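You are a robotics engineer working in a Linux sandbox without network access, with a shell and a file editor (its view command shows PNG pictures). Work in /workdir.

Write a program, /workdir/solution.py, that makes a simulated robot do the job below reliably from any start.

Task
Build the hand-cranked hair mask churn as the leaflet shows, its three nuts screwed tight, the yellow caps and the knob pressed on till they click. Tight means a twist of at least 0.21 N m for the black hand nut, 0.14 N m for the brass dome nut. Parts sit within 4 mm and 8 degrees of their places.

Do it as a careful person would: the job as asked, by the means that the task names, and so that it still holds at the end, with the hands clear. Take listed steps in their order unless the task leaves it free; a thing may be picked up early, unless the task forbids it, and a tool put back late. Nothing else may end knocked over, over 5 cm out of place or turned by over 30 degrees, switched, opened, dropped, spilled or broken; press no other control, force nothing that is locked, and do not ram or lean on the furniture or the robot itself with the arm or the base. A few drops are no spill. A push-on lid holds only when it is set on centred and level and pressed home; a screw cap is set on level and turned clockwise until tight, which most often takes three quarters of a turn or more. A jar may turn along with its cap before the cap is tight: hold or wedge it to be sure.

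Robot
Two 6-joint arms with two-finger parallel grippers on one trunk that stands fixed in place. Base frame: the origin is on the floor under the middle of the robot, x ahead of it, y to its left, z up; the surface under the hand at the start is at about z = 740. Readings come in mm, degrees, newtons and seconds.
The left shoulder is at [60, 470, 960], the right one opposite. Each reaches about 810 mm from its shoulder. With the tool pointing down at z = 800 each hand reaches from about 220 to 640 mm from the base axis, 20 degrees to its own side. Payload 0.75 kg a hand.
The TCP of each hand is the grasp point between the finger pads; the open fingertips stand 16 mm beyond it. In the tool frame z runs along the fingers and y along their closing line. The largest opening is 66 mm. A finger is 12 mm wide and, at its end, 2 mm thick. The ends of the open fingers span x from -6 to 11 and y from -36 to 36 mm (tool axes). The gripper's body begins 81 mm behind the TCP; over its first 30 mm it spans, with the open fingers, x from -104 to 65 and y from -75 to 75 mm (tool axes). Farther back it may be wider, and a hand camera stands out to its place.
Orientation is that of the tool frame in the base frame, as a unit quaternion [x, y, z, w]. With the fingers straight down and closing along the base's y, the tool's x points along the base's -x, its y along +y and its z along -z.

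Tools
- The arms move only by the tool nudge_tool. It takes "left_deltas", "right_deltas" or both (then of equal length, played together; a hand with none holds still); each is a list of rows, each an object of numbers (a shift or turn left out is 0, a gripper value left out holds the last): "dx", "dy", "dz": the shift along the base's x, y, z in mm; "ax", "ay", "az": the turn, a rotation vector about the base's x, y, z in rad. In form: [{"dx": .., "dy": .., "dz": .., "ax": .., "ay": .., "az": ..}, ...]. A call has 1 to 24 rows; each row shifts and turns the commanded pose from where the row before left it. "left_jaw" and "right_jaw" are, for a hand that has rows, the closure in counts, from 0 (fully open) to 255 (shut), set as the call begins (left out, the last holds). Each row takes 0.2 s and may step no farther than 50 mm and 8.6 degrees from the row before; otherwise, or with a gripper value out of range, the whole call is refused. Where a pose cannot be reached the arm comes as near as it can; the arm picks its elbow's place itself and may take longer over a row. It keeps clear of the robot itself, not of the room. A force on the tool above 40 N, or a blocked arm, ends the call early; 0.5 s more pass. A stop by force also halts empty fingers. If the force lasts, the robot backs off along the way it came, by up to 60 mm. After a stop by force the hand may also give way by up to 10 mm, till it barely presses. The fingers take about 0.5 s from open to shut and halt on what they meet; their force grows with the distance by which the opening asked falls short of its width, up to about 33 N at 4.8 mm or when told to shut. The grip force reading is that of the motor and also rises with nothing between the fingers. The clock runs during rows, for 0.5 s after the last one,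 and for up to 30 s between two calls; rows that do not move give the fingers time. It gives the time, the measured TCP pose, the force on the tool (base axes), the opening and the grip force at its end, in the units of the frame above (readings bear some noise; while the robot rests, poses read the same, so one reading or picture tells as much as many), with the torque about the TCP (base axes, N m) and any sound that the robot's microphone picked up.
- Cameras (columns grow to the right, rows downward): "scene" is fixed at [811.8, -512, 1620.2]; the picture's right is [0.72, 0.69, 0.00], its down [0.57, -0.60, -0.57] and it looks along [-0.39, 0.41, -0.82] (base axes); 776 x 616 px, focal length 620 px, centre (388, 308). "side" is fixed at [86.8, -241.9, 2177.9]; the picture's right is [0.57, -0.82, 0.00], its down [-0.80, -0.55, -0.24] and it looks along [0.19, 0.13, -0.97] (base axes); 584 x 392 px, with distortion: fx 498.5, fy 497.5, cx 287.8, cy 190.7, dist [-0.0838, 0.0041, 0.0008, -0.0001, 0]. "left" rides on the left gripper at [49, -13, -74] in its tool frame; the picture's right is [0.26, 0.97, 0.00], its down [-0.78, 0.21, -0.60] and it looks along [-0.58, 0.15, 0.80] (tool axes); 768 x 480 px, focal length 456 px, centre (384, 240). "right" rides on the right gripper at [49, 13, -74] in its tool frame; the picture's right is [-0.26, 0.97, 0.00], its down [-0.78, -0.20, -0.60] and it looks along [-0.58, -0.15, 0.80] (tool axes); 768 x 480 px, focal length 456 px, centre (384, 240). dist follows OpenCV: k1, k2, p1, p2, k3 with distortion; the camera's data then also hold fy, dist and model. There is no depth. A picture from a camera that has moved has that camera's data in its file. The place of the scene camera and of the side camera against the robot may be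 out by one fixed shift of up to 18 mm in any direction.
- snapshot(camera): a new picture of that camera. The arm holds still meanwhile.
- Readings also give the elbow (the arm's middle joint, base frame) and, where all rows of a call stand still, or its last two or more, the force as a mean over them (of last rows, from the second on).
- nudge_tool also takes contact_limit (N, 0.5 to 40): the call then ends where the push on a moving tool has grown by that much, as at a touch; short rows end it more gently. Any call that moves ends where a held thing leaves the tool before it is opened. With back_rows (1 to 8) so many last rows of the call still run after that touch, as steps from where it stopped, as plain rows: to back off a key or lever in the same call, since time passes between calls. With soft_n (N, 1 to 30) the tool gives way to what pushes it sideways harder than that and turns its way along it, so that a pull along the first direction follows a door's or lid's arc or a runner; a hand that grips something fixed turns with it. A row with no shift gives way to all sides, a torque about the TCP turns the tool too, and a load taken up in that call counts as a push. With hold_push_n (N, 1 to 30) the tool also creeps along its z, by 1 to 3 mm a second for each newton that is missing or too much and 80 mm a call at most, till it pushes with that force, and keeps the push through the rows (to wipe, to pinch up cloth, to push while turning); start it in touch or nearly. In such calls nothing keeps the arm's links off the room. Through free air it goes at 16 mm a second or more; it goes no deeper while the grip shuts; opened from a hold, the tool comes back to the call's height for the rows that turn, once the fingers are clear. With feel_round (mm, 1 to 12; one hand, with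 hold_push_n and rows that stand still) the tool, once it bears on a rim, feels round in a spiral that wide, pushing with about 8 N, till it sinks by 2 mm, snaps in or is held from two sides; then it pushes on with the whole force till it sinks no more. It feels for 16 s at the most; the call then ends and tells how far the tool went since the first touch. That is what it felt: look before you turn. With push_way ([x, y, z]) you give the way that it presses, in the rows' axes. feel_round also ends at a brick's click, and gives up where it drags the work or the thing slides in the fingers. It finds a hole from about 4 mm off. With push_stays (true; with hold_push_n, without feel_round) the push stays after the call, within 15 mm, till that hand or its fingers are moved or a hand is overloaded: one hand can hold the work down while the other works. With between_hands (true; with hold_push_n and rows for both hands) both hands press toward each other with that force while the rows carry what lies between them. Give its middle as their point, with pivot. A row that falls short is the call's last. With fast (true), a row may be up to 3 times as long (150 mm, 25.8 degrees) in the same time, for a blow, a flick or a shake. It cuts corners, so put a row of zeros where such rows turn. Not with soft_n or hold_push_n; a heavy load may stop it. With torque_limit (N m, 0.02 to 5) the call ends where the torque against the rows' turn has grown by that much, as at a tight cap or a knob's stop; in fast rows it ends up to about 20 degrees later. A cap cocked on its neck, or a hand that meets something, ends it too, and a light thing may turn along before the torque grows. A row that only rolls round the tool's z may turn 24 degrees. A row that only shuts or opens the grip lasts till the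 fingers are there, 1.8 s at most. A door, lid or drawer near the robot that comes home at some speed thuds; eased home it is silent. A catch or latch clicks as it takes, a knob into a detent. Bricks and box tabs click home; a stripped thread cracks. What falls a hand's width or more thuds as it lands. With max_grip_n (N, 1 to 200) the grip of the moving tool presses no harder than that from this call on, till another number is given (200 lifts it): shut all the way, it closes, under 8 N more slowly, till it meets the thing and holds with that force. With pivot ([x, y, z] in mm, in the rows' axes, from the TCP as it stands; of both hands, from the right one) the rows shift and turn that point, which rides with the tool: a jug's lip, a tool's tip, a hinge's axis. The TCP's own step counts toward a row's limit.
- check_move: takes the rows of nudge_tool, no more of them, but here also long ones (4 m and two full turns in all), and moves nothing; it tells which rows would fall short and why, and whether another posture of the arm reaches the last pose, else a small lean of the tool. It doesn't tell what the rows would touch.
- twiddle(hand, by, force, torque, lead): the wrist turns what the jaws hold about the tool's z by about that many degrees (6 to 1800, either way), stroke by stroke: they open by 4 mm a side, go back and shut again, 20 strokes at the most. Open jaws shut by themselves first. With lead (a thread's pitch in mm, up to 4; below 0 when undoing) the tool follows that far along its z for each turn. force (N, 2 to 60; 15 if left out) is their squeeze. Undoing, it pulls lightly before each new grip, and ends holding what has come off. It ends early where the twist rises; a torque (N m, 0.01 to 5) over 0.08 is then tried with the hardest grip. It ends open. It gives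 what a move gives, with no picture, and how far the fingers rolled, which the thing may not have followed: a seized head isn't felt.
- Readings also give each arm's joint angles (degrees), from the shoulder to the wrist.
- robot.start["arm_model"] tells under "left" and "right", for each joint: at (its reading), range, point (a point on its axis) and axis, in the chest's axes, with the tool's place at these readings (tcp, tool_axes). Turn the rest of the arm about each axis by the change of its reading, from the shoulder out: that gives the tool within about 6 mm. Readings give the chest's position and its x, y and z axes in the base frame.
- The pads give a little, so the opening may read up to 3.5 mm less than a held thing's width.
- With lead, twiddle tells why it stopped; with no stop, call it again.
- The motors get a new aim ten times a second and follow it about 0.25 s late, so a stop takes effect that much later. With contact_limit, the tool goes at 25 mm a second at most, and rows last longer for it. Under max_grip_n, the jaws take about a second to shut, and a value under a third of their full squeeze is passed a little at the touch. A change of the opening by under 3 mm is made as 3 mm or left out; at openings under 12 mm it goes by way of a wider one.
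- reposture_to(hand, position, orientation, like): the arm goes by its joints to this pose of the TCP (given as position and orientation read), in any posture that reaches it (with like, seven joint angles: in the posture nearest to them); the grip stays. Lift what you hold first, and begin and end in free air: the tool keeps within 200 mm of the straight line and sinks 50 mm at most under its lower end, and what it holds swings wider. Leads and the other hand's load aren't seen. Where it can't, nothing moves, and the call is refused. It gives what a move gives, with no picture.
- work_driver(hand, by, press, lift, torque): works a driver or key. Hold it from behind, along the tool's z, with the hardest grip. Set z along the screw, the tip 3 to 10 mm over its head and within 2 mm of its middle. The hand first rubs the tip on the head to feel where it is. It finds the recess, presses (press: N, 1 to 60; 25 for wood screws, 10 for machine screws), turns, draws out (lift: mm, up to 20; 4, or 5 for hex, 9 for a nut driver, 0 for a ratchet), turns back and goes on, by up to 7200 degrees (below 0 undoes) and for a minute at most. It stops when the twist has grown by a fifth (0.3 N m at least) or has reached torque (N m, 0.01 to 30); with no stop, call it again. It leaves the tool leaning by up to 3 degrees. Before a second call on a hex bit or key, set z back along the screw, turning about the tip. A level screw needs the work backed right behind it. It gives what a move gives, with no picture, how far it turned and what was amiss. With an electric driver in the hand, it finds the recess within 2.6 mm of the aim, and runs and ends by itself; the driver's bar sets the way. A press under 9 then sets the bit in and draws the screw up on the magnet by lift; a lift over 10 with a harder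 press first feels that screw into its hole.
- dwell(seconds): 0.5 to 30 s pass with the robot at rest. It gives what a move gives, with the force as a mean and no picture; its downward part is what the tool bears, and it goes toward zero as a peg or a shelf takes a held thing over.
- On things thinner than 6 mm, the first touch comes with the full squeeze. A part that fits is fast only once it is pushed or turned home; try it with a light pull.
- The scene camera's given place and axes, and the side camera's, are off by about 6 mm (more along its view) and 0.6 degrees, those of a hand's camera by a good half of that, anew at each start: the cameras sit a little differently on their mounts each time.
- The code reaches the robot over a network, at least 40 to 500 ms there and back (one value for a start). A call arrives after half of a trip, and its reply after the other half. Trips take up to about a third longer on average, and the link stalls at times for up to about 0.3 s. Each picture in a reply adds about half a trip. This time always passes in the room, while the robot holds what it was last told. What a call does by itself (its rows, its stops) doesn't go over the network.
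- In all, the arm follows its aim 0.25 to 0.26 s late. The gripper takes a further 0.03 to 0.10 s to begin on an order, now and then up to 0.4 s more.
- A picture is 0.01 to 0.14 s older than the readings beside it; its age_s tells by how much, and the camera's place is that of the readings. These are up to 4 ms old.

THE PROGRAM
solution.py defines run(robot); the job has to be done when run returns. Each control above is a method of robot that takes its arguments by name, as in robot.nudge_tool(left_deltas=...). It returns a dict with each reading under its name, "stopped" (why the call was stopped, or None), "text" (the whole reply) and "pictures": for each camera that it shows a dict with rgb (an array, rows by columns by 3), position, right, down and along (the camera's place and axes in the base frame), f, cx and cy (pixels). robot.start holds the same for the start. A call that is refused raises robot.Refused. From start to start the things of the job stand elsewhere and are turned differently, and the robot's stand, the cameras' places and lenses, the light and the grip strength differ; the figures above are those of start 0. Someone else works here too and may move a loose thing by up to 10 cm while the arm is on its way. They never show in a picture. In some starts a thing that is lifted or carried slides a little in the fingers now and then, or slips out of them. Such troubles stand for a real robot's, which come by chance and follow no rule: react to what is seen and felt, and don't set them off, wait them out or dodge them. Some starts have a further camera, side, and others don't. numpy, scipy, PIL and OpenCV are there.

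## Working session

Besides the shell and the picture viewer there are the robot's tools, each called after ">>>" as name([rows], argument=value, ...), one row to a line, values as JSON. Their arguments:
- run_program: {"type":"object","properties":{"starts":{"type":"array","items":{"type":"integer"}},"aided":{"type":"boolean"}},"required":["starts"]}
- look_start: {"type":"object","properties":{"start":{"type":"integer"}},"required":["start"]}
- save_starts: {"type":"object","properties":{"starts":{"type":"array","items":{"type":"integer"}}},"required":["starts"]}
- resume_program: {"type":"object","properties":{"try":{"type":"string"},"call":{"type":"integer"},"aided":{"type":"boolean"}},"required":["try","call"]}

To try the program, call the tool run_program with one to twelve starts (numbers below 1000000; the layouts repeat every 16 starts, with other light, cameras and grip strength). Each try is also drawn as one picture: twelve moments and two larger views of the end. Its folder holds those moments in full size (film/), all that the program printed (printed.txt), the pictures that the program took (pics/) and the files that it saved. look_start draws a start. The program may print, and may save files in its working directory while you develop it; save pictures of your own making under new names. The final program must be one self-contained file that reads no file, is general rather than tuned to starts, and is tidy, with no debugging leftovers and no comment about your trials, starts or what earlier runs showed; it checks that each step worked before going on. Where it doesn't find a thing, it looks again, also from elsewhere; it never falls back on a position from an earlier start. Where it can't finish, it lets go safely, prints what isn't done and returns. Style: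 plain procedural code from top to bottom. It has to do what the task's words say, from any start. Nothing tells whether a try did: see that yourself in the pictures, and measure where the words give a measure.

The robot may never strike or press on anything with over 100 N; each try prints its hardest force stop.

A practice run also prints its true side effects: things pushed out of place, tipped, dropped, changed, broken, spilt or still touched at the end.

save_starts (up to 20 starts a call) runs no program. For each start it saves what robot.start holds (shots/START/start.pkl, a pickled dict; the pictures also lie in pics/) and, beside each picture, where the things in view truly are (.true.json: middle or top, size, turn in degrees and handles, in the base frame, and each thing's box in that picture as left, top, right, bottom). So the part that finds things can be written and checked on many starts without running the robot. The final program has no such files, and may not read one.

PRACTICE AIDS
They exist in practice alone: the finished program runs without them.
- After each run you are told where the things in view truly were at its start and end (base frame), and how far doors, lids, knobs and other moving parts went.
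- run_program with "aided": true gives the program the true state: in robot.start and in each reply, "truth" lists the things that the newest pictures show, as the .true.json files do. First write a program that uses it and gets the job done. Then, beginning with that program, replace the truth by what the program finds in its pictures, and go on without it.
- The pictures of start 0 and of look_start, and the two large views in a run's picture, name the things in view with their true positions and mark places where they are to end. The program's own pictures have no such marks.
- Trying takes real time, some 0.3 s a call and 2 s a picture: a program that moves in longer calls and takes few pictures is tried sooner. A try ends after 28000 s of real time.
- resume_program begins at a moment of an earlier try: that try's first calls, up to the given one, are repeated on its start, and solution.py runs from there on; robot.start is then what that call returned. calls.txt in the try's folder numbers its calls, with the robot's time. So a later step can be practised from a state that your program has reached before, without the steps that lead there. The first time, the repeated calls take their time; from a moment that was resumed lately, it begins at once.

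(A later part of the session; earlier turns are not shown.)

```bash
cd /workdir; cat src/s8*.py src/s5*.py
```

```text
# ---------------------------------------------------------------- looking round

# Points to look at, for the left hand and mirrored for the right, each with the tool's yaw in degrees.
SURVEY = ((330, 430, 15), (330, 270, 15), (330, 100, 15), (450, 20, -20), (500, 0, 100), (560, 120, 50), (570, 280, 15),
          (570, 440, 15), (440, 360, -50), (430, 230, 110))


def views_of(hand, sights, distance):
    views = []
    for point, yaw in sights:
        T = sighting(hand, point, yaw, distance)
        if T is not None:
            travel(hand, T, jaw=66)
            views.append(look(hand))
    return views


def table_sights(hand, yaw_by=0):
    return [(np.array([x, y * SIDE[hand], MAT]), yaw + yaw_by) for x, y, yaw in SURVEY]


def survey():
    """Looks the table over with both hands, calibrates them and finds the parts."""
    views = []
    for hand in SIDE:
        park(hand)
    for hand in SIDE:
        own = views_of(hand, table_sights(hand), 320)
        park(hand)
        measure_mount(hand, own)
        for view in own:
            aim_view(view)
            mask_fingers(view, 66)
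        measure_cast(hand, own)
        views += own
    things['mat'] = find_mat(views)
    for names in (('base', 'bridge'), ('pot', 'bar', 'big gear', 'sleeve'), ('knob', 'bush', 'cap', 'dome nut', 'nut', 'gear')):
        find_all(views, names)
        calibrate(views, [part for part in things.values() if lean(part['T']) < DEG], (6, 5, 4, 3, 2, 2, 1.5))
    find_all(views, ('crank', 'paddle', 'collar'))
    for hand, arm in arms.items():
        arm['T'] = tool_at(hand, arm['q'])
    for key in [name + ' 2' * k for name, part in KINDS.items() for k in range(part['count'])]:
        if key not in things:
            search(key, things['mat']['T'][:3, 3])
    things['base']['seat'] = np.eye(4)


def rounds_of_views(point):
    """Ever more views: first round a point, then of the whole table, then of the whole table from other sides."""
    ring = [(point + [x, y, 0], yaw) for x, y, yaw in ((0, 0, 15), (-70, 0, 60), (0, 70, -30), (70, 0, 40), (0, -70, 0))]
    views = []
    for sights in ([ring, ring], map(table_sights, SIDE), [table_sights(hand, 35) for hand in SIDE]):
        for hand, own in zip(SIDE, sights):
            views += views_of(hand, [sight for sight in own if sight[0][1] * SIDE[hand] > -110], 290)
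            park(hand)
        yield views


def search(key, near):
    """Finds a loose part anew."""
    part = KINDS[key.removesuffix(' 2')]
    for views in rounds_of_views(np.r_[near[:2], MAT]):
        found = find(views, part, apart(key))
        if found and found[0]['score'] > .42:
            things[key] = found[0]
            return
    raise Trouble(f'the {key} is nowhere to be seen')


def search_churn():
    """Finds the base anew, with all that is built on it."""
    T, loose = things['base']['T'], [part for key, part in things.items() if key not in built()]
    for views in rounds_of_views(T[:3, 3]):
        for guess in find(views, KINDS['base'], loose, within=norm(GRID - T[:2, 3]) < 150):
            start = at(*guess['T'][:2, 3], MAT, heading(T) + wrap(heading(guess['T']) - heading(T), np.pi)) @ inverse(T)
            motion, share, _, _ = fit(best_views(views, middle(guess), 4), [things[key] for key in built()], T[:3, 3],
                                      [5, 5, .5, .002, .002, .05], loose, start, (12, *CLOSE))
            if share > .4:
                move_churn(motion)
                things['base']['lost'] = False
                return
    raise Trouble('the churn is nowhere to be seen')


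# ---------------------------------------------------------------- handling

CLOSE = (9, 7, 5, 3, 2, 1.5)
# How far the parts that are free to move in their seats may have shifted and turned there.
PLAY = {'bar': [1.5, 1.5, .1, .003, .003, .04], 'paddle': [1, 1, .1, .012, .012, .05], 'gear': [.7, .7, .1, .01, .01, .07],
        'cap': [.7, .7, .1, .01, .01, .01], 'big gear': [.4, .4, .1, .01, .01, .07], 'crank': [.7, .7, .1, .01, .01, .06],
        'knob': [1.5, 1.5, .1, .01, .01, .01]}


def built():
    return [key for key, part in things.items() if part.get('seat') is not None]


def move_churn(motion):
    for key in built():
        things[key] = moved(things[key], motion)


def check_churn(view, again=False):
    """Fits the firm parts of the churn, as one, to a view; again means that a view from close by was fitted just before."""
    T = things['base']['T']
    if not again:
        move_churn(at(*T[:2, 3], MAT, heading(T)) @ inverse(T))
    firm = [key for key in built() if things[key]['name'] not in PLAY]
    tries = [([.5, .5, .5, .001, .001, .002], CLOSE[2:])] if again else [([1.5, 1.5, 1.2, .003, .003, .007], CLOSE),
                                                                         ([7, 7, 1.2, .003, .003, .04], (30, 22, 16, 12, *CLOSE))]
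    for spread, reaches in tries:
        motion, share, count, _ = fit([view], [things[key] for key in firm], view['tool'][:3, 3], spread,
                                      [part for key, part in things.items() if key not in firm], reaches=reaches)
        if count > 50 and share > .42:
            move_churn(motion)
            return True
    return False


def need_churn(view):
    if not check_churn(view):
        things['base']['lost'] = True
        raise Trouble('the churn is not where it was')


def check_part(views, key, spread, lifts=(0,)):
    """Fits one part to close views, also trying it higher up by lifts; tells whether it still is about where it was."""
    part, others = things[key], apart(key)
    guesses = [part] + [glide(views, moved(part, at(0, 0, lift)), others, 2 * spread[0])[1] for lift in lifts]
    fits = [refined(views, guess, others, spread, CLOSE) for guess in guesses]
    best = max(fits, key=lambda guess: guess['share'] + .03 * (guess is fits[0]))
    if best['share'] > .35:
        things[key] = best
    return best['share'] > .35


def check_grip(view):
    """Fits the held part to a view of its hand; it may have slid down between the pads, swung or spun."""
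    arm = arms[view['hand']]
    part, own, pads = things[arm['held']], [dict(view, T=arm['mount'])], np.array([3., 0, 10])
    down, axis = -view['tool'][2, :3] * [1, 0, 1], arm['grip'][:3, 2]
    swings, spins = (-.3, -.15, 0, .15, .3), (-.4, -.2, 0, .2, .4) if part['period'] else (0,)
    tries = ((0, .8, [(0, 0, 0)]), (.08, .5, [(slide, 0, 0) for slide in np.arange(1.5, min(25, part['height']), 1.5)]),
             (.14, .42, [(slide, swing, spin) for slide in (-4, 0, 4, 8) for swing in swings for spin in spins]))
    best = -1, arm['grip']
    for doubt, enough, slips in tries:
        for slide, swing, spin in slips:
            grip = twist(np.r_[slide * down, spin * axis + [0, swing, 0]], pads) @ arm['grip']
            motion, share, _, _ = fit(own, [dict(part, T=grip)], pads, [1.5, .5, 1.2, .01, .02 + .2 * doubt, .03 + .2 * doubt], reaches=CLOSE[1:])
            best = max(best, (share - doubt, motion @ grip), key=lambda guess: guess[0])
        if best[0] > enough:
            break
    motion, share, _, _ = fit(own, [dict(part, T=best[1])], pads, [1, .5, 1, .01, .015, .02], reaches=CLOSE[2:])
    if share > .4:
        arm['grip'] = motion @ best[1]
    part['T'] = view['tool'] @ arm['grip']
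    return share > .4


def close_in(hand, T, width):
    """Brings the fingers, opened to a width, down round what is to be gripped with the tool at T."""
    travel(hand, shifted(T, UP * 22), jaw=width)
    line_up(hand, shifted(T, UP * 9), -UP, np.zeros(3), 1.8, 1)
    nudge(hand, UP * (T[2, 3] - arms[hand]['T'][2, 3]), pace=4)


def pick(key, hand, grasp):
    arm, part = arms[hand], things[key]
    park(other(hand))
    travel(hand, vantage(hand, part['T'] @ grasp, middle(part), part['size']), jaw=66)
    give = .01 + .04 * (lean(part['T']) > DEG)
    view = look(hand)
    part['lost'] = True
    if not check_part([view], key, [3, 3, .7, give, give, .05]):
        raise Trouble(f'the {key} is not where it was')
    failed_grips.append(things[key]['T'] @ grasp)
    close_in(hand, things[key]['T'] @ grasp, opening(part['name']))
    set_jaw(hand, 0, max_grip_n=200)
    if abs(arm['width'] + 1 - HOLDS[part['name']][0][4]) > 3.2:
        raise Trouble(f'the {key} is not between the fingers')
    grip = inverse(arm['T']) @ things[key]['T']
    arm.update(held=key, grip=shifted(grip, [0, -apply(grip, grasp[:3, 3])[1], 0]))
    things[key]['lost'] = False
    failed_grips.pop()
    nudge(hand, UP * 40, pace=8)


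def height(hand, goal):
    """How far the held part is above a goal."""
    return (inverse(goal) @ held_pose(hand))[2, 3]


def fitting_points(part):
    """The points of a part that have to meet their goal."""
    return np.array([(-105, 0, 0), (105, 0, 0)] if part['name'] == 'bridge' else [(0, 0, 0)])


def aside(hand, goal):
    points = fitting_points(things[arms[hand]['held']])
    return norm((apply(inverse(goal) @ held_pose(hand), points) - points)[:, :2]).max()


def lower(hand, goal, level):
    """Lowers the held part to a level above its goal, step by step while it follows; tells whether it got there."""
    start = arms[hand]['T']
    top = aimed = height(hand, goal)
    while (before := height(hand, goal)) > level + 1.5 and aside(hand, goal) < 6:
        aimed = min(aimed - 2.5, max(level, before - 10))
        go(hand, shifted(start, goal[:3, 2] * (aimed - top)), pace=3.5, rest=1, touching=True)
        if height(hand, goal) > max(aimed + 5, before - 1.5):
            break
    return height(hand, goal) < level + 2.5 and aside(hand, goal) < 6


def hover(hand, goal, level):
    """Lines the held part up at a level above its goal."""
    grip = arms[hand]['grip']
    points = apply(grip, fitting_points(things[arms[hand]['held']]))
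    line_up(hand, goal @ at(0, 0, level) @ inverse(grip), -goal[:3, 2], points, .9, 2)


def let_go(hand):
    """Eases the push off and opens the fingers a little."""
    arm = arms[hand]
    nudge(hand, np.zeros(3))
    for _ in range(5):
        if arm['force'][2] > 6:
            send({hand: [row([0, 0, (arm['force'][2] - 3) / 2.2])]})
    key, arm['held'] = arm['held'], None
    things[key]['T'] = held_pose(hand)
    set_jaw(hand, opening(things[key]['name']))


def free_spot(part, near):
    """The place close to a point where a part can be set down on level ground with most room round it."""
    H = heights([other for other in things.values() if other is not part])
    level = (H == floor(MAP)) & on_table(MAP)
    room = np.maximum(*(cv2.distanceTransform(np.uint8(level & (H == z)), cv2.DIST_L2, 3) for z in (MAT, TABLE))) * MAP_CELL
    around = cv2.distanceTransform(np.uint8(H <= MAT + 1), cv2.DIST_L2, 3) * MAP_CELL
    cost = norm(MAP - near[:2]) - 3 * np.minimum(around, 55) + 1e4 * (room < norm(part['skin'][:, :2]).max() + 5)
    return MAP.reshape(-1, 2)[cost.argmin()]


def set_down(hand, goal):
    """Stands the held part on the table."""
    travel(hand, goal @ at(0, 0, 25) @ inverse(arms[hand]['grip']))
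    check_grip(look(hand))
    hover(hand, goal, 9)
    lower(hand, goal, -1)
    key = arms[hand]['held']
    let_go(hand)
    things[key] = settled(things[key], goal[:3, :3], middle(things[key]))


def plan_fetch(key, goals, rise, tilts):
    """The cheapest way to take a part to one of some goals: its cost and its legs, one, or two with a halt on the table."""
    part = things[key]
    direct = plan_grip(key, part['T'], goals, rise, tilts)
    best = direct[0], [direct]
    if direct[0] > 6:
        for near in (np.array([330, 0]), middle(part)):
            xy = free_spot(part, near)
            for yaw in range(0, part['period'] or 90, 90):
                halt = settled(part, rot_z(yaw * DEG), xy)['T']
                first = plan_grip(key, part['T'], turned(halt, 360 if part['period'] > 45 else part['period']), 30)
                if first[0] + 3 < best[0]:
                    second = plan_grip(key, first[3], goals, rise, tilts)
                    best = min(best, (first[0] + second[0] + 3, [first, second]), key=lambda plan: plan[0])
    return best
# ---------------------------------------------------------------- calibrating the arms

TABLE, MAT = 740., 748.
FLAT = np.array([30, 30, .05, .0005, .0005, .1])
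ERROR_SPREAD = np.r_[np.array([.7, .5, .5, 2.2, 1.5, 2.5]) * DEG, 4, 2.5, 1.7, .005, .006, .003]
VIEW_SPREAD = np.array([.4, .4, .4, .001, .001, .001])


def aim_view(view, residue=np.zeros(6)):
    """Sets a view's pose from its joint readings and the arm's present error figures."""
    view['tool'] = tool_at(view['hand'], view['q'])
    T = view['tool'] @ arms[view['hand']]['mount']
    view['T'] = twist(residue, T[:3, 3]) @ T


def calibrate(views, parts, reaches):
    """Adjusts the arms' error figures and the places of flat-standing parts till the outlines lie on the edges in all views."""
    first_view = 24 + 6 * len(parts)
    spread = np.concatenate([ERROR_SPREAD] * 2 + [FLAT] * len(parts) + [VIEW_SPREAD] * len(views))
    x = np.r_[arms['left']['errors'], arms['right']['errors'], np.zeros(len(spread) - 24)]
    for reach in reaches:
        H, g = np.diag(spread ** -2), -x / spread ** 2
        for j, view in enumerate(views):
            hand, eye = view['hand'], view['T'][:3, 3]
            _, points, axes = chain(hand, view['q'] + arms[hand]['offsets'])
            points, axes = np.vstack([points, [SHOULDER[hand]] * 3]), np.vstack([axes, np.eye(3)])
            carry = np.insert(np.c_[np.cross(axes, eye - points), axes], [6] * 3, np.eye(3, 6), 0).T
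            for i, part in enumerate(parts):
                line = outline(view, part, parts)
                if len(line['uv']) > 10:
                    offset, strength = seek(view, line, reach)
                    by_camera = -sensitivity(view, line, eye)
                    A = np.c_[by_camera @ carry, sensitivity(view, line, part['T'][:3, 3]), by_camera]
                    weight = strength * (1 + line['contour']) / (1 + (offset / reach) ** 2) ** 2 / (2 * reach ** 2)
                    k = np.r_[np.arange(12) + 12 * (hand == 'right'), np.arange(6) + 24 + 6 * i, np.arange(6) + first_view + 6 * j]
                    H[np.ix_(k, k)] += A.T @ (A * weight[:, None])
                    g[k] += A.T @ (weight * offset)
        step = np.linalg.solve(H, g)
        x += step
        set_errors('left', x[:12].copy())
        set_errors('right', x[12:24].copy())
        for part, change in zip(parts, step[24:].reshape(-1, 6)):
            part['T'] = twist(change, part['T'][:3, 3]) @ part['T']
        for view, residue in zip(views, x[first_view:].reshape(-1, 6)):
            aim_view(view, residue)
            view['residue'] = residue
```

```bash
cd /workdir; cat src/sa*.py src/sb*.py dev/t_plan2.py
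```

```text
# ---------------------------------------------------------------- building

# The leaflet's steps: the kind of part, its seat on the base (x, y, z, yaw in degrees), the kind of part that it goes on,
# and how far above its seat it meets that.
STEPS = (('pot', (25, 0, 18, 0), 'base', 5), ('bar', (25, 0, 21.7, 0), 'base', 66),
         ('paddle', (5, 0, 34, 0), 'bar', 28), ('paddle', (45, 0, 34, 0), 'bar', 28),
         ('sleeve', (-105, 0, 18, 0), 'base', 102), ('sleeve', (105, 0, 18, 0), 'base', 102),
         ('bridge', (0, 0, 100, 0), 'base', 37),
         ('nut', (-105, 0, 108, 0), 'base', 12), ('nut', (105, 0, 108, 0), 'base', 12),
         ('collar', (-45, 0, 108, 0), 'base', 63), ('bush', (5, 0, 101.5, 0), 'paddle', 33), ('bush', (45, 0, 101.5, 0), 'paddle', 33),
         ('gear', (5, 0, 116, 90), 'paddle', 21), ('gear', (45, 0, 116, 0), 'paddle', 21),
         ('cap', (5, 0, 129, 0), 'paddle', 8), ('cap', (45, 0, 129, 0), 'paddle', 8),
         ('big gear', (-45, 0, 116, 0), 'base', 55), ('crank', (-45, 0, 150, 90), 'big gear', 21),
         ('dome nut', (-45, 0, 160, 0), 'base', 11), ('knob', (-45, 45, 160, 0), 'crank', 16))
# How far above their seats squares or teeth meet, and the steps in degrees by which the part is turned there till it drops in.
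TURNS = {'gear': (13, 6), 'big gear': (12, 4), 'crank': (10, 4)}
# The twist to which nuts are tightened, how far above their seats their threads begin, and how far the wrist swings to either side.
TIGHT, THREAD, SWING = {'nut': .3, 'dome nut': .22}, 7, 150 * DEG


def nearest_built(name, seat):
    return min((key for key in built() if things[key]['name'] == name), key=lambda key: norm((things[key]['seat'] - seat)[:3, 3]))


def goal_on(host, seat):
    """Where a seat is, going by where the part is that carries it."""
    return things[host]['T'] @ inverse(things[host]['seat']) @ seat


def off_seat(key, seat):
    """A part's pose as seen from a seat."""
    return inverse(things['base']['T'] @ seat) @ things[key]['T']


def snap(key):
    """Puts a built part in the middle of its seat, turned as it is."""
    part = things[key]
    part['T'] = things['base']['T'] @ part['seat'] @ at(0, 0, 0, heading(off_seat(key, part['seat'])))


def fetch(name, seat, rise):
    """Takes up a loose part of a kind; gives the hand, and the seat turned as the part is to come on it."""
    goals = turned(things['base']['T'] @ seat, KINDS[name]['period'])
    tilts = np.zeros(1) if name in TIGHT else TILTS
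    plans = {key: plan_fetch(key, goals, rise, tilts) for key, part in things.items() if part['name'] == name and key not in built()}
    key = min(plans, key=lambda key: plans[key][0])
    cost, legs = plans[key]
    if not np.isfinite(cost):
        raise Trouble(f'no hand can bring the {key} to its place')
    for leg in legs:
        _, hand, grasp, goal = leg
        pick(key, hand, grasp)
        if leg is not legs[-1]:
            set_down(hand, goal)
    return hand, inverse(things['base']['T']) @ goal


def watch(hand):
    """Lets the free hand look at the churn and the held part, and takes the churn to lie against that part as it shows."""
    key, helper = arms[hand]['held'], other(hand)
    stud = max(apply(things['base']['T'], STUD_TOPS), key=lambda point: point[1] * SIDE[helper])
    for view in views_of(helper, [(stud, 50)], 250):
        if check_churn(view):
            seen = refined([view], things[key], apart(key), [3, 3, 3, .02, .02, .02], CLOSE)
            if seen['share'] > .4:
                move_churn(things[key]['T'] @ inverse(seen['T']))


def aim(hand, host, seat, entry):
    """Looks at the host and the held part, and lines that up just above where they meet; gives the goal."""
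    arm, goal = arms[hand], goal_on(host, seat)
    blind = arm['held'] == 'bridge'
    if not blind:
        travel(hand, vantage(hand, goal @ at(0, 0, entry + 20) @ inverse(arm['grip']), apply(goal, [0, 0, entry]), 15))
        view = look(hand)
        check_grip(view)
        need_churn(view)
        if things[host]['name'] in PLAY:
            check_part([view], host, PLAY[things[host]['name']])
    travel(hand, goal_on(host, seat) @ at(0, 0, entry + 24) @ inverse(arm['grip']))
    for _ in range(5):
        hover(hand, goal_on(host, seat), entry + 8)
        view = look(hand)
        if not check_grip(view):
            raise Trouble(f'it is unclear how the {arm["held"]} lies in the fingers')
        if blind:
            watch(hand)
        else:
            check_churn(view, again=True)
        goal = goal_on(host, seat)
        if aside(hand, goal) < .9 and height(hand, goal) > entry + 2:
            break
    return goal


def shift_to(hand, goal, within):
    """Moves the held part, with what it draws along, close to a goal."""
    for _ in range(5):
        if aside(hand, goal) > within:
            go(hand, goal @ inverse(arms[hand]['grip']), rest=1)


def mesh(hand, goal, place):
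    """Lowers a part with a square or teeth, turning it to and fro till it drops in, and then turns it as its place is turned."""
    arm = arms[hand]
    level, step = TURNS[things[arm['held']]['name']]
    lower(hand, goal, level + 3)
    for count in (1, -1, 2, -2, 3, -3, 0):
        if lower(hand, goal, level - 6):
            break
        nudge(hand, UP * 4)
        go(hand, goal @ at(0, 0, level - 1, count * step * DEG) @ inverse(arm['grip']), touching=True)
    if not lower(hand, goal, level - 6) or not lower(hand, goal, .5):
        return False
    turn_to(hand, place)
    return True


def turn_to(hand, place):
    """Turns the held part about its axis, with the gears that it drives, as its place is turned."""
    askew = wrap(heading(place) - heading(held_pose(hand)))
    if abs(askew) > 3 * DEG:
        go(hand, held_pose(hand) @ at(0, 0, 0, askew) @ inverse(arms[hand]['grip']), touching=True)


def press(hand):
    """Presses the held part home; tells whether it clicked."""
    T = arms[hand]['T']
    sounds.clear()
    for force in (24, 33, 42, 54):
        bear(hand, T, force)
        if any('snap' in sound or 'click' in sound for sound in sounds):
            return True
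    return False


def settle(hand, goal, seat, entry):
    """Brings the held part from above its goal into its seat, a nut onto its thread; tells whether it got there."""
    name, place = things[arms[hand]['held']]['name'], things['base']['T'] @ seat
    end = THREAD if name in TIGHT else .5
    if not lower(hand, goal, max(entry - 6, end)):
        return False
    if name in TURNS:
        return mesh(hand, goal, place)
    if name == 'bush':
        lower(hand, goal, 9.5)
        goal = place
        shift_to(hand, goal @ at(0, 0, 9.5), 1)
    if not lower(hand, goal, end):
        return False
    if name in ('cap', 'knob') and not press(hand):
        return False
    if name in ('bar', 'paddle', 'knob'):
        shift_to(hand, place @ at(0, 0, -1.5 if name == 'knob' else 1.5), 1.1)
    if name in TIGHT:
        bear(hand, arms[hand]['T'], 3)
        roll(hand, SWING, torque_limit=.15)
    return True


def over_nut(hand, key):
    """The upright pose in which a hand, with its wrist swung back, grips a nut."""
    T = pose(DOWN, things[key]['T'][:3, 3] + 20 * UP)
    return T @ at(0, 0, 0, -SWING - joints_for(hand, T)[5])


def tighten(hand, key):
    """Turns a nut that sits on its thread, stroke by stroke, till it is tight."""
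    arm, name = arms[hand], things[key]['name']
    width, snug = HOLDS[name][0][4] + 9, False
    for _ in range(16):
        if norm(arm['T'][:3, 3] - over_nut(hand, key)[:3, 3]) > 10:
            travel(hand, shifted(over_nut(hand, key), UP * 22), jaw=width)
        roll(hand, -SWING)
        view = look(hand)
        need_churn(view)
        if not check_part([view], key, [1, 1, 1.5, .005, .005, .15], (0, -2.5, 2.5)):
            things[key].update(lost=True, thread=None)
            raise Trouble(f'the {key} is not on its thread')
        miss = (over_nut(hand, key) - arm['T'])[:3, 3]
        if norm(miss[:2]) > 2.2 or abs(miss[2]) > 3 or lean(arm['T']) < 178 * DEG:
            close_in(hand, over_nut(hand, key), width)
        if not snug:
            set_jaw(hand, 0, max_grip_n=12)
            snug = not roll(hand, SWING - 20 * DEG, pace=16, torque_limit=.12)
        if snug:
            set_jaw(hand, 0, max_grip_n=200)
            if arm['width'] > width - 13 and not roll(hand, min(SWING, arm['q'][5] + 45 * DEG), pace=1, torque_limit=TIGHT[name]):
                set_jaw(hand, width)
                return
            snug = arm['q'][5] > SWING - 2 * DEG
        set_jaw(hand, width)
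    raise Trouble(f'the {key} does not get tight')


def verify(hand, key, seat):
    """Looks, from several sides if need be, whether a part that was let go sits in its seat, and enters it as built."""
    near = arms[hand]['T']
    for spin in (0, -35, 35):
        things[key].update(T=things['base']['T'] @ seat @ at(0, 0, 0, heading(off_seat(key, seat))), seat=None)
        part = things[key]
        travel(hand, vantage(hand, twist(np.r_[0, 0, 0, UP * spin * DEG], middle(part)) @ near, middle(part), min(part['size'], 40)), jaw=66)
        view = look(hand)
        part['seat'] = seat
        check_churn(view)
        found = check_part([view], key, [2, 2, 1.5, .015, .015, .06], (0, 3, 6)) and things[key]['share'] > .45
        off = off_seat(key, seat)
        if found and off[2, 3] < 3 and norm(off[:2, 3]) < 4 and lean(off) < 6 * DEG:
            snap(key)
            if part['name'] in PLAY:
                check_part([view], key, PLAY[part['name']])
            return
    things[key].update(lost=not found, seat=None)
    raise Trouble(f'the {key} does not sit in its place')


def put_on(name, seat, host, entry):
    """Fetches a part and leaves it in its seat; gives the hand, the part's key and the seat turned as the part is."""
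    hand, seat = fetch(name, seat, entry + 25)
    key = arms[hand]['held']
    for x, y in ((0, 0), (0, 0), (1.2, 0), (-1.2, 0), (0, 1.2), (0, -1.2)):
        goal = aim(hand, host, seat @ at(x, y, 0), entry) @ at(-x, -y, 0)
        if settle(hand, goal, seat, entry):
            let_go(hand)
            return hand, key, seat
        nudge(hand, UP * (entry + 15 - height(hand, goal)), pace=8)
    raise Trouble(f'the {key} does not go into its place')


def install(name, place, host_name, entry):
    """Does one step of the leaflet; a nut that is on its thread already is only tightened."""
    seat = at(*place[:3], place[3] * DEG)
    host = nearest_built(host_name, seat)
    started = [part['thread'] for key, part in things.items() if part.get('thread') and key not in built()]
    if not started and name in ('pot', *TIGHT):
        bring_within_reach([AXLE_TOP] + STUD_TOPS * (name != 'dome nut'))
    hand, key, seat = started[0] if started else put_on(name, seat, host, entry)
    if name in TIGHT:
        things[key]['thread'] = hand, key, seat
    park(other(hand))
    if name in TIGHT:
        tighten(hand, key)
    verify(hand, key, seat)
    if name == 'bush':
        snap(host)


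def plan_halt(hand):
    """A free place on the table where a hand can stand what it holds."""
    arm = arms[hand]
    part = things[arm['held']]
    goals = np.vstack([turned(settled(part, np.eye(3), free_spot(part, np.array([x, y * SIDE[hand]])))['T'], 0)
                       for x, y in ((320, 200), (450, 250), (350, 350))])
    return goals[grip_costs(hand, goals @ inverse(arm['grip']), dict(part, T=goals[0]), apart(arm['held']), 30).argmin()]


def free_hands():
    """Stands what is held on the table, and takes both hands clear."""
    for hand, arm in arms.items():
        if arm['held']:
            set_down(hand, plan_halt(hand))
        elif arm['width'] < 60:
            set_jaw(hand, min(arm['width'] + 14, 66))
        park(hand)


def recover():
    """Frees both hands, and finds anew what is not known to be where it was."""
    if things.get('base', {}).get('lost'):
        search_churn()
    free_hands()
    for key in [key for key, part in things.items() if part.get('lost')]:
        search(key, middle(things[key]))
def persist(action, *arguments):
    """Tries an action again, after putting things right, when it does not work out."""
    for attempt in range(6):
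        try:
            if attempt:
                recover()
            return action(*arguments)
        except Trouble as trouble:
            print(f'Trouble: {trouble}.')
            reason = trouble
    raise reason


def run(robot):
    global link
    link = robot
    start_arms()
    left = list(STEPS)
    try:
        persist(survey)
        while left:
            persist(install, *left[0])
            del left[0]
    except Trouble as trouble:
        print(f'Giving up, since {trouble}. Not built on: {", ".join(step[0] for step in left)}.')
    for _ in range(3):
        try:
            free_hands()
            break
        except Trouble as trouble:
            print(f'Trouble: {trouble}.')
    if not left:
        print('The churn is built.')
from lib import *
import time
def fake_slide(goal):
    start=things['base']['T']; costs=[]
    for hand, side in SIDE.items():
        stud = max(apply(start, STUD_TOPS), key=lambda point: side * point[1])
        key = next((key for key in ('nut', 'nut 2') if key in built() and norm(middle(things[key]) - stud) < 20), 'base')
        G, own = grasps(things[key]['name'], np.arange(-10, 46, 5))
        T = things[key]['T'] @ G
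        cost = own + np.where(norm(T[:, :2, 3] - stud[:2]) < 30, 0, np.inf) + grip_costs(hand, T, things[key], apart(key), 40)
        move_churn(goal @ inverse(start))
        cost += grip_costs(hand, things[key]['T'] @ G, things[key], apart(key), 40)
        move_churn(start @ inverse(goal)); costs.append(cost.min())
    move_churn(goal@inverse(start)); OUT.append(f"[{goal[0,3]:.0f},{goal[1,3]:.0f} {stretch(goal,STUD_TOPS):.0f}/{stretch(goal,[AXLE_TOP]):.0f} {max(costs):.0f}]")
C.slide_base=fake_slide
for i in sys.argv[1:]:
    r=surveys()[int(i)]; load_found(r); things['base']['seat']=np.eye(4); OUT=[]; t0=time.time()
    for name,place,host,entry in STEPS:
        if name in ('pot',*TIGHT): bring_within_reach([AXLE_TOP]+STUD_TOPS*(name!='dome nut'))
        seat=at(*place[:3],place[3]*DEG); goals=turned(things['base']['T']@seat,KINDS[name]['period'])
        plans={k:plan_fetch(k,goals,entry+25,np.zeros(1) if name in TIGHT else TILTS) for k,p in things.items() if p['name']==name and k not in built()}
        k=min(plans,key=lambda k:plans[k][0]); cost,legs=plans[k]
        if np.isfinite(cost):
            OUT.append(f"{name[:3]}:"+'>'.join(f"{l[1][0].upper()}{np.degrees(np.arctan2(-l[2][2,0],-l[2][2,2])):.0f}" for l in legs)+f"({cost:.0f})"); g=legs[-1][3]
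        else: OUT.append(f"{name}:----"); g=goals[0]
        things[k].update(T=g,seat=inverse(things['base']['T'])@g)
    print(start_of(r)%16,round(time.time()-t0),' '.join(OUT),flush=True)
```

```bash
cd /workdir/dev; export OMP_NUM_THREADS=1; cat lib.py ed.py b.sh x20.py s.sh; (python3 t_plan2.py 0 1 2 3 4 6 7 8 > /tmp/p1.txt &  python3 t_plan2.py 9 10 11 12 13 14 15 > /tmp/p2.txt; wait); cat /tmp/p1.txt /tmp/p2.txt
```

```text
import sys,pickle,json,glob; sys.path.insert(0,'/workdir/dev')
import churn as C
from churn import *
from PIL import Image
np.set_printoptions(linewidth=200,suppress=True,precision=2)
def reset():
    for h in SIDE: arms[h]=dict(mount=MOUNT[h],slack=np.zeros(6),held=None,width=66); set_errors(h,np.zeros(12))
reset()
def looks(run):
    """records of a run made with hook.py, each with its picture"""
    d=glob.glob(f'/workdir/runs/{run}*')[0] if not run.startswith('/') else run
    L=pickle.load(open(d+'/looks.pkl','rb')); fs=sorted((f for f in glob.glob(d+'/pics/*.png') if f.endswith(('left.png','right.png')) and not f.split('/')[-1].startswith('000_')),key=lambda f:int(f.split('/')[-1].split('_')[0]))
    for l,f in zip(L,fs[len(fs)-len(L):]): l['file']=f
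    return L
def old(run):
    out=[]
    for s in pickle.load(open(f'/workdir/runs/{run}/shots.pkl','rb')):
        h=s['cam']; p=s['pic']; u,_,vt=np.linalg.svd(np.transpose([p['right'],p['down'],p['along']]))
        out.append(dict(hand=h,read=solve_chain(h,pose(u@vt,p['position'])@inverse(MOUNT[h])),width=s['r'][h+'_width'],tag=s['tag'],rgb=p['rgb']))
    return out
def view_of(l,logged=False):
    h=l['hand']; a=arms[h]
    if logged: set_errors(h,l['errors']); a['mount']=l['mount']
    a['width']=l['width']; a['q']=l['read']; a['T']=tool_at(h,a['q'])
    rgb=l['rgb'] if 'rgb' in l else np.array(Image.open(l['file']).convert('RGB'))
    v=make_view(h,dict(rgb=rgb,f=455.9,cx=384,cy=240)); v['rgb']=rgb; v['tag']=l['tag']; return v
def draw(v,items,gain=.7,scale=1,crop=None,dot=True):
    im=((v['rgb']/255.)**gain*255).astype(np.uint8); im=cv2.resize(im,None,fx=scale,fy=scale,interpolation=cv2.INTER_CUBIC); pts=[]
    for part in items:
        uv=outline(v,part,items)['uv']; pts.append(uv)
        for u in uv: cv2.circle(im,tuple(np.round(((u+.5)*scale-.5)*8).astype(int)),4,(255,0,255),-1,cv2.LINE_AA,3)
    if crop:
        uv=pts[0] if len(pts[0]) else np.array([[384,240.]]); c=((uv.min(0)+uv.max(0))/2*scale).astype(int); im=np.pad(im,((crop,crop),(crop,crop),(0,0)))[c[1]+crop//2:c[1]+crop//2+crop,c[0]+crop//2:c[0]+crop//2+crop]
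    return np.ascontiguousarray(im)
def grid(ims,cols,out='/tmp/a.png'):
    ims=list(ims); ims+=[ims[0]*0]*(-len(ims)%cols); Image.fromarray(np.vstack([np.hstack(ims[i:i+cols]) for i in range(0,len(ims),cols)])).save(out)
def truth(start): return json.load(open(f'/workdir/shots/{start%16}/pics/000_scene.true.json'))['things']
def dims_step(build,par,obs,free,reach=1.5,prior=.7,eps=.1,par0=None,spread=(3,3,3,.05,.05,.05)):
    """one Gauss-Newton step on dimensions; obs: list of [view, T, others]; each view's pose is free"""
    keys=list(free); sh=kind('x','',build(par)); alt=[kind('x','',build({**par,k:par[k]+eps})) for k in keys]; H=np.eye(len(keys))/prior**2; g=np.zeros(len(keys)); qs=[]
    if par0: g-=np.array([par[k]-par0[k] for k in keys])/prior**2
    for o in obs:
        v,T=o[0],o[1]; others=o[2] if len(o)>2 else ()
        m,q,n,_=fit([v],[dict(sh,T=T)],T[:3,3],spread,others,reaches=(reach,reach)); o[1]=T=m@T; qs.append(q)
        L=outline(v,dict(sh,T=T),others)
        if len(L['uv'])<20: continue
        d,s=seek(v,L,reach); A=sensitivity(v,L,T[:3,3]); B=[]
        for a in alt:
            M=outline(v,dict(a,T=T),others); D=norm(L['points'][:,None]-M['points'][None])+5*(L['solid'][:,None]!=M['solid'][None])+2*(1-L['n']@M['n'].T); j=D.argmin(1); ok=D[np.arange(len(j)),j]<1.2
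            b=((M['uv'][j]-L['uv'])*unit(L['n']+M['n'][j])).sum(1)/eps; B.append(np.where(ok,b,0))
        B=np.array(B).T; w=s*(1+L['contour'])/(1+(d/(.5*reach))**2)**2/(2*reach**2)
        Haa=A.T@(A*w[:,None])+np.diag(np.array(spread,float)**-2); Hab=A.T@(B*w[:,None]); K=np.linalg.solve(Haa,Hab)
        H+=B.T@(B*w[:,None])-Hab.T@K; g+=B.T@(w*d)-K.T@(A.T@(w*d))
    x=np.linalg.solve(H,g); sd=np.sqrt(np.diag(np.linalg.inv(H)))
    for k,a in zip(keys,x): par[k]=round(float(par[k]+np.clip(a,-.6,.6)),3)
    return np.array(qs),dict(zip(keys,sd.round(2)))

import os
NAME={'churn base':'base','enamel pot':'pot','pivot bar':'bar','wire paddle':'paddle','black sleeve':'sleeve','brass bush':'bush','small gear':'gear','green bridge':'bridge','steel collar':'collar','big gear':'big gear','crank arm':'crank','yellow shaft cap':'cap'}
def surveys(): return sorted(glob.glob('/workdir/runs/012_*')+glob.glob('/workdir/runs/013_*'),key=lambda r:int(r.split('start')[1])%16)
def start_of(r): return int(r.split('start')[1])
def true_parts(start,flat=True):
    out=[]
    for t in truth(start):
        k=KINDS[NAME[t['name']]]
        if t['tilt']>0.5 and flat: continue
        R=rot_z((t['yaw']+180*(k['name'] in('base','bridge')))*DEG); c=np.array(t['centre']); p=c-R@k['middle']; p[2]=t['foot_top_z'][0]; out.append(dict(k,T=pose(R,p),tilt=t['tilt'],centre=c))
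    s=[t for t in truth(start) if t['name']=='black sleeve'][0]['centre']
    return [dict(KINDS['mat'],T=at(s[0]+48,s[1]-350,748,np.pi/2),tilt=0)]+out
def load_survey(r,tags=('survey',)):
    reset(); L=[l for l in looks(r) if l['tag'] in tags]; V=[view_of(l) for l in L]
    for h in SIDE: measure_mount(h,[v for v in V if v['hand']==h and v['tag']=='survey'])
    return [view_of(l) for l in L]
def load_found(r,skip=()):
    V=load_survey(r); things.clear()
    for h,c in pickle.load(open(r+'/cal.pkl','rb')).items(): arms[h].update(c); set_errors(h,c['errors'])
    for v in V: aim_view(v)
    for k,(n,T) in pickle.load(open(r+'/found.pkl','rb')).items():
        if n not in skip: things[k]=dict(KINDS[n],T=T)
    return V
def restore(l):
    """the program's state just before a logged look was used; gives the view"""
    s=l['state']; things.clear(); things.update({k:dict(KINDS[p['name']],**p) for k,p in s['things'].items()})
    for h in SIDE: arms[h]=dict(s['arms'][h])
    rgb=np.array(Image.open(l['file']).convert('RGB')); v=make_view(l['hand'],dict(rgb=rgb,f=455.9,cx=384,cy=240)); v['rgb']=rgb; v['call']=l['call']
    a=arms[l['hand']]
    if a['held']: things[a['held']]['T']=a['T']@a['grip']
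    return v
def view_at(run,call): return restore([l for l in looks(run) if l['call']==call][0])
def sub(path, old, new, count=1):
    path='/workdir/src/'+path if not path.startswith('/') else path
    s=open(path).read()
    assert old in s, (path, old[:70])
    open(path,'w').write(s.replace(old,new,count))
def cut(path, start, end, new):
    path='/workdir/src/'+path if not path.startswith('/') else path
    s=open(path).read()
    i=s.index(start); j=s.index(end,i) if end else len(s)
    open(path,'w').write(s[:i]+new+s[j:])
S1,S2,S3,S4,S5,S6,S7,S8,S9,SA,SB='s1_geometry.py s2_shapes.py s3_pictures.py s4_arms.py s5_survey.py s6_finding.py s7_planning.py s8_handling.py s9_building.py sa_steps.py sb_main.py'.split()
#!/bin/sh
# usage: dev/b.sh main.py  -> dev build
cd /workdir && python3 build.py dev/hook.py dev/hook1.py dev/hook2.py "$@" && python3 -c "import solution; print('ok', solution.run)"
_run, _print = run, print
def print(*a, **k):
    if 'file' in k: return _print(*a, **k)
    if not isinstance(a[0], int): log('PRINT', *a); a = (CALLS[0], *a)
    _print(*a)
def _a(_, r): log({k: round(float(p.get('score', 0)), 2) for k, p in things.items()}); TAG[0] = ''; _pickle.dump(state(), open('state_survey.pkl', 'wb'))
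wrap_fn('survey', _a, lambda: TAG.__setitem__(0, 'survey'))
def _a(_, r, *s): log('DONE', STEPS.index(s), s[0], f"t={LAST.get('clock', 0):.0f}", _time.strftime('%H:%M')); _pickle.dump(state(), open(f'state_{STEPS.index(s)}.pkl', 'wb'))
wrap_fn('install', _a)
def run(r):
    _run(Counted(r))
# short log: no plain moves
sh /workdir/dev/l.sh $1 ${2:-0} ${3:-99999} 2000 | sed -E 's/np.float64//g; s/array//g; s/stopped in row ([0-9]+) \([a-z]+ hand\): /STOP\1 /g; s/; the commanded pose[^S]*//g; s/the force on the tool changed by as much as was asked/contact/g' | grep -v -E '^[0-9]+ \{(left|right): [0-9]+(, (left|right)_jaw: [0-9]+)?\} .* g=[0-9.]+ $' | cut -c1-${4:-200}
0 21 [468,-52 598/581 1] pot:L25(1) bar:---- pad:L35(2) pad:L-40(8) sle:L10>R10(3) sle:L15(1) bri:R15(2) [462,-40 586/585 1] nut:R-0(1) nut:---- col:R-30(3) bus:R25(2) bus:L-35(4) gea:R15(1) gea:R20(4) cap:R20(2) cap:R30(3) big:R15(0) cra:R10(1) [462,-73 609/564 0] dom:R-30>R-0(7) kno:R55(7)
1 20 [457,-26 572/591 0] pot:L15(1) bar:L20(3) pad:L25(1) pad:L20(1) sle:L5>R10(3) sle:L10(1) bri:L-40(7) nut:R-0(0) nut:R10>L-0(7) col:R15(1) bus:L30(2) bus:L20(2) gea:R15(1) gea:R-25(6) cap:R20(2) cap:R65(5) big:R15(1) cra:R20(2) [454,-62 595/565 0] dom:R-0(2) kno:R50(4)
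2 19 [458,-22 570/595 0] pot:L15(0) bar:L20(2) pad:L25(2) pad:L20(2) sle:L5>R10(3) sle:L5(1) bri:L35(6) [452,-22 566/591 1] nut:R-25>R-0(6) nut:R25>L-0(9) col:R-25(3) bus:L25(2) bus:L20(2) gea:R15(2) gea:R20(4) cap:R20(1) cap:R30(3) big:R10(3) cra:R20(2) [452,-61 593/565 0] dom:R-0(1) kno:R55(4)
3 23 [514,39 621/623 3] pot:L25(1) bar:L20>L-25(14) pad:L25(1) pad:L35(4) sle:L10(0) sle:L10>R20(4) bridge:---- [508,39 617/618 1] nut:L-0(2) nut:---- col:L35(3) bus:L35(3) bus:L30(4) gea:R35(3) gea:R35(4) cap:R40(2) cap:R30(2) big:R20>L20(4) cra:R45(6) [508,72 639/598 1] dome nut:---- knob:----
4 19 [462,-39 585/586 1] pot:L20(1) bar:L-25(8) pad:L30(2) pad:L20(2) sle:L5>R10(3) sle:L10(1) bri:R30(4) nut:R-0(1) nut:---- col:R10(0) bus:L30(2) bus:L-45(4) gea:R15(2) gea:R-30(6) cap:R20(1) cap:---- big:R15(3) cra:R10(1) [459,-69 604/565 0] dom:R-0(1) knob:----
5 27 [461,-24 573/595 0] pot:L20(1) bar:L20(2) pad:L30(2) pad:L20(1) sle:L5>R10(3) sle:L10(1) bri:L35(6) nut:R-0(0) nut:R-20>L-0(9) col:R10(0) bus:L30(3) bus:L-30(4) gea:R15(2) gea:R10>L20(5) cap:R20(1) cap:R30(3) big:R10>R15(5) cra:R40>R20(14) [458,-69 602/564 0] dom:R-0(1) kno:R50(4)
6 19 [463,-28 577/593 0] pot:L20(1) bar:L20(2) pad:L30(2) pad:L50(7) sle:L5>R10(3) sle:L10(1) bri:L35(5) [457,-34 577/585 1] nut:R-0(1) nut:R10>L-0(7) col:R30(3) bus:L30(2) bus:L20(2) gea:R15(2) gea:R20(5) cap:R20(1) cap:R25(2) big:R15(1) cra:R10(2) [457,-67 601/564 0] dom:R35>R-0(12) kno:R50(6)
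7 21 [506,-39 616/616 3] pot:L25(2) bar:---- pad:L35(3) pad:L30(2) sle:L10>R10(3) sle:L20(1) bri:R25(3) nut:R-0(2) nut:---- col:R25(2) bus:R35(3) bus:L30(3) gea:R20(4) gea:R-35(6) cap:R30(2) cap:R35(3) big:R15>R20(5) cra:R20(2) [503,-126 644/564 1] dom:R-0(1) kno:R70(7)
8 22 [462,-46 589/581 1] pot:L25(1) bar:L-25(8) pad:R30(2) pad:L25(2) sle:L5>R10(3) sle:L10(1) bri:R15(2) [459,-40 583/583 1] nut:R-0(1) nut:---- col:R10(1) bus:R25(1) bus:L25(2) gea:R15(1) gea:R-20(5) cap:R20(2) cap:R25(3) big:R10(4) cra:R10(1) [459,-70 604/564 0] dom:R-0(1) kno:R80(7)
9 15 [430,-40 564/564 0] pot:L15(0) bar:L20(3) pad:L25(2) pad:L15(1) sle:L-0>R-0(4) sle:L5(1) bri:R15(2) nut:R-0(1) nut:R-10>L-0(6) col:R40(3) bus:L25(2) bus:L20(2) gea:R10(1) gea:R15(3) cap:R15(2) cap:R25(3) big:R10(2) cra:R10(1) dom:R-0(2) kno:R55(4)
10 19 [465,-39 586/588 0] pot:L20(1) bar:L-25(8) pad:L30(2) pad:L20(2) sle:L5>R10(3) sle:L10(1) bri:L30(5) [459,-39 582/584 1] nut:R-0(1) nut:R-20>L-0(10) col:R-25(3) bus:L30(3) bus:L20(2) gea:R15(1) gea:R20(4) cap:R15(1) cap:R25(3) big:R15(2) cra:R10(1) [459,-69 603/564 0] dom:R-0(2) kno:R55(5)
11 20 [481,-41 599/598 0] pot:L25(1) bar:L-25(7) pad:L30(3) pad:L25(2) sle:L5>R10(3) sle:L15(1) bri:R15(3) [454,-41 580/579 1] nut:R-0(1) nut:R-15>L-0(10) col:R10(1) bus:L30(2) bus:L20(2) gea:R15(1) gea:R20(3) cap:R15(1) cap:R25(2) big:R15(1) cra:R30(3) [454,-65 597/563 0] dom:R-0(2) kno:R55(5)
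13 22 [461,41 585/584 1] pot:L15(0) bar:L20(1) pad:L20(0) pad:L20(2) sle:L5(0) sle:L-0>R15(4) bri:R-40>L10(17) nut:L15>L-0(6) nut:---- col:R40(4) bus:L25(2) bus:R-40(5) gea:R30(3) gea:R25(3) cap:R30(2) cap:R25(2) big:R10>L15(4) cra:R40(5) [458,68 602/564 0] dom:R10>L-0(6) kno:R55(6)
14 18 [465,-41 587/587 0] pot:L20(1) bar:L25(6) pad:L30(2) pad:L25(1) sle:L5>R10(3) sle:L10(1) bri:R30(3) nut:R-0(1) nut:---- col:R15(1) bus:R30(2) bus:L25(2) gea:R15(2) gea:R20(5) cap:R20(2) cap:R30(3) big:R15(3) cra:R10(1) [462,-71 606/565 0] dom:R-0(3) kno:R80(7)
15 17 [459,-26 573/592 0] pot:L15(1) bar:L-15(6) pad:L25(1) pad:L20(2) sle:L5>R10(3) sle:L10(1) bri:L25(5) [450,-26 567/586 1] nut:R-0(0) nut:R-10>L-0(7) col:R10(1) bus:L25(2) bush:---- gea:R15(1) gea:R20(5) cap:R20(1) cap:R25(3) big:R15(0) cra:R20(2) [450,-59 590/564 0] dom:R-0(1) kno:R35(2)
```

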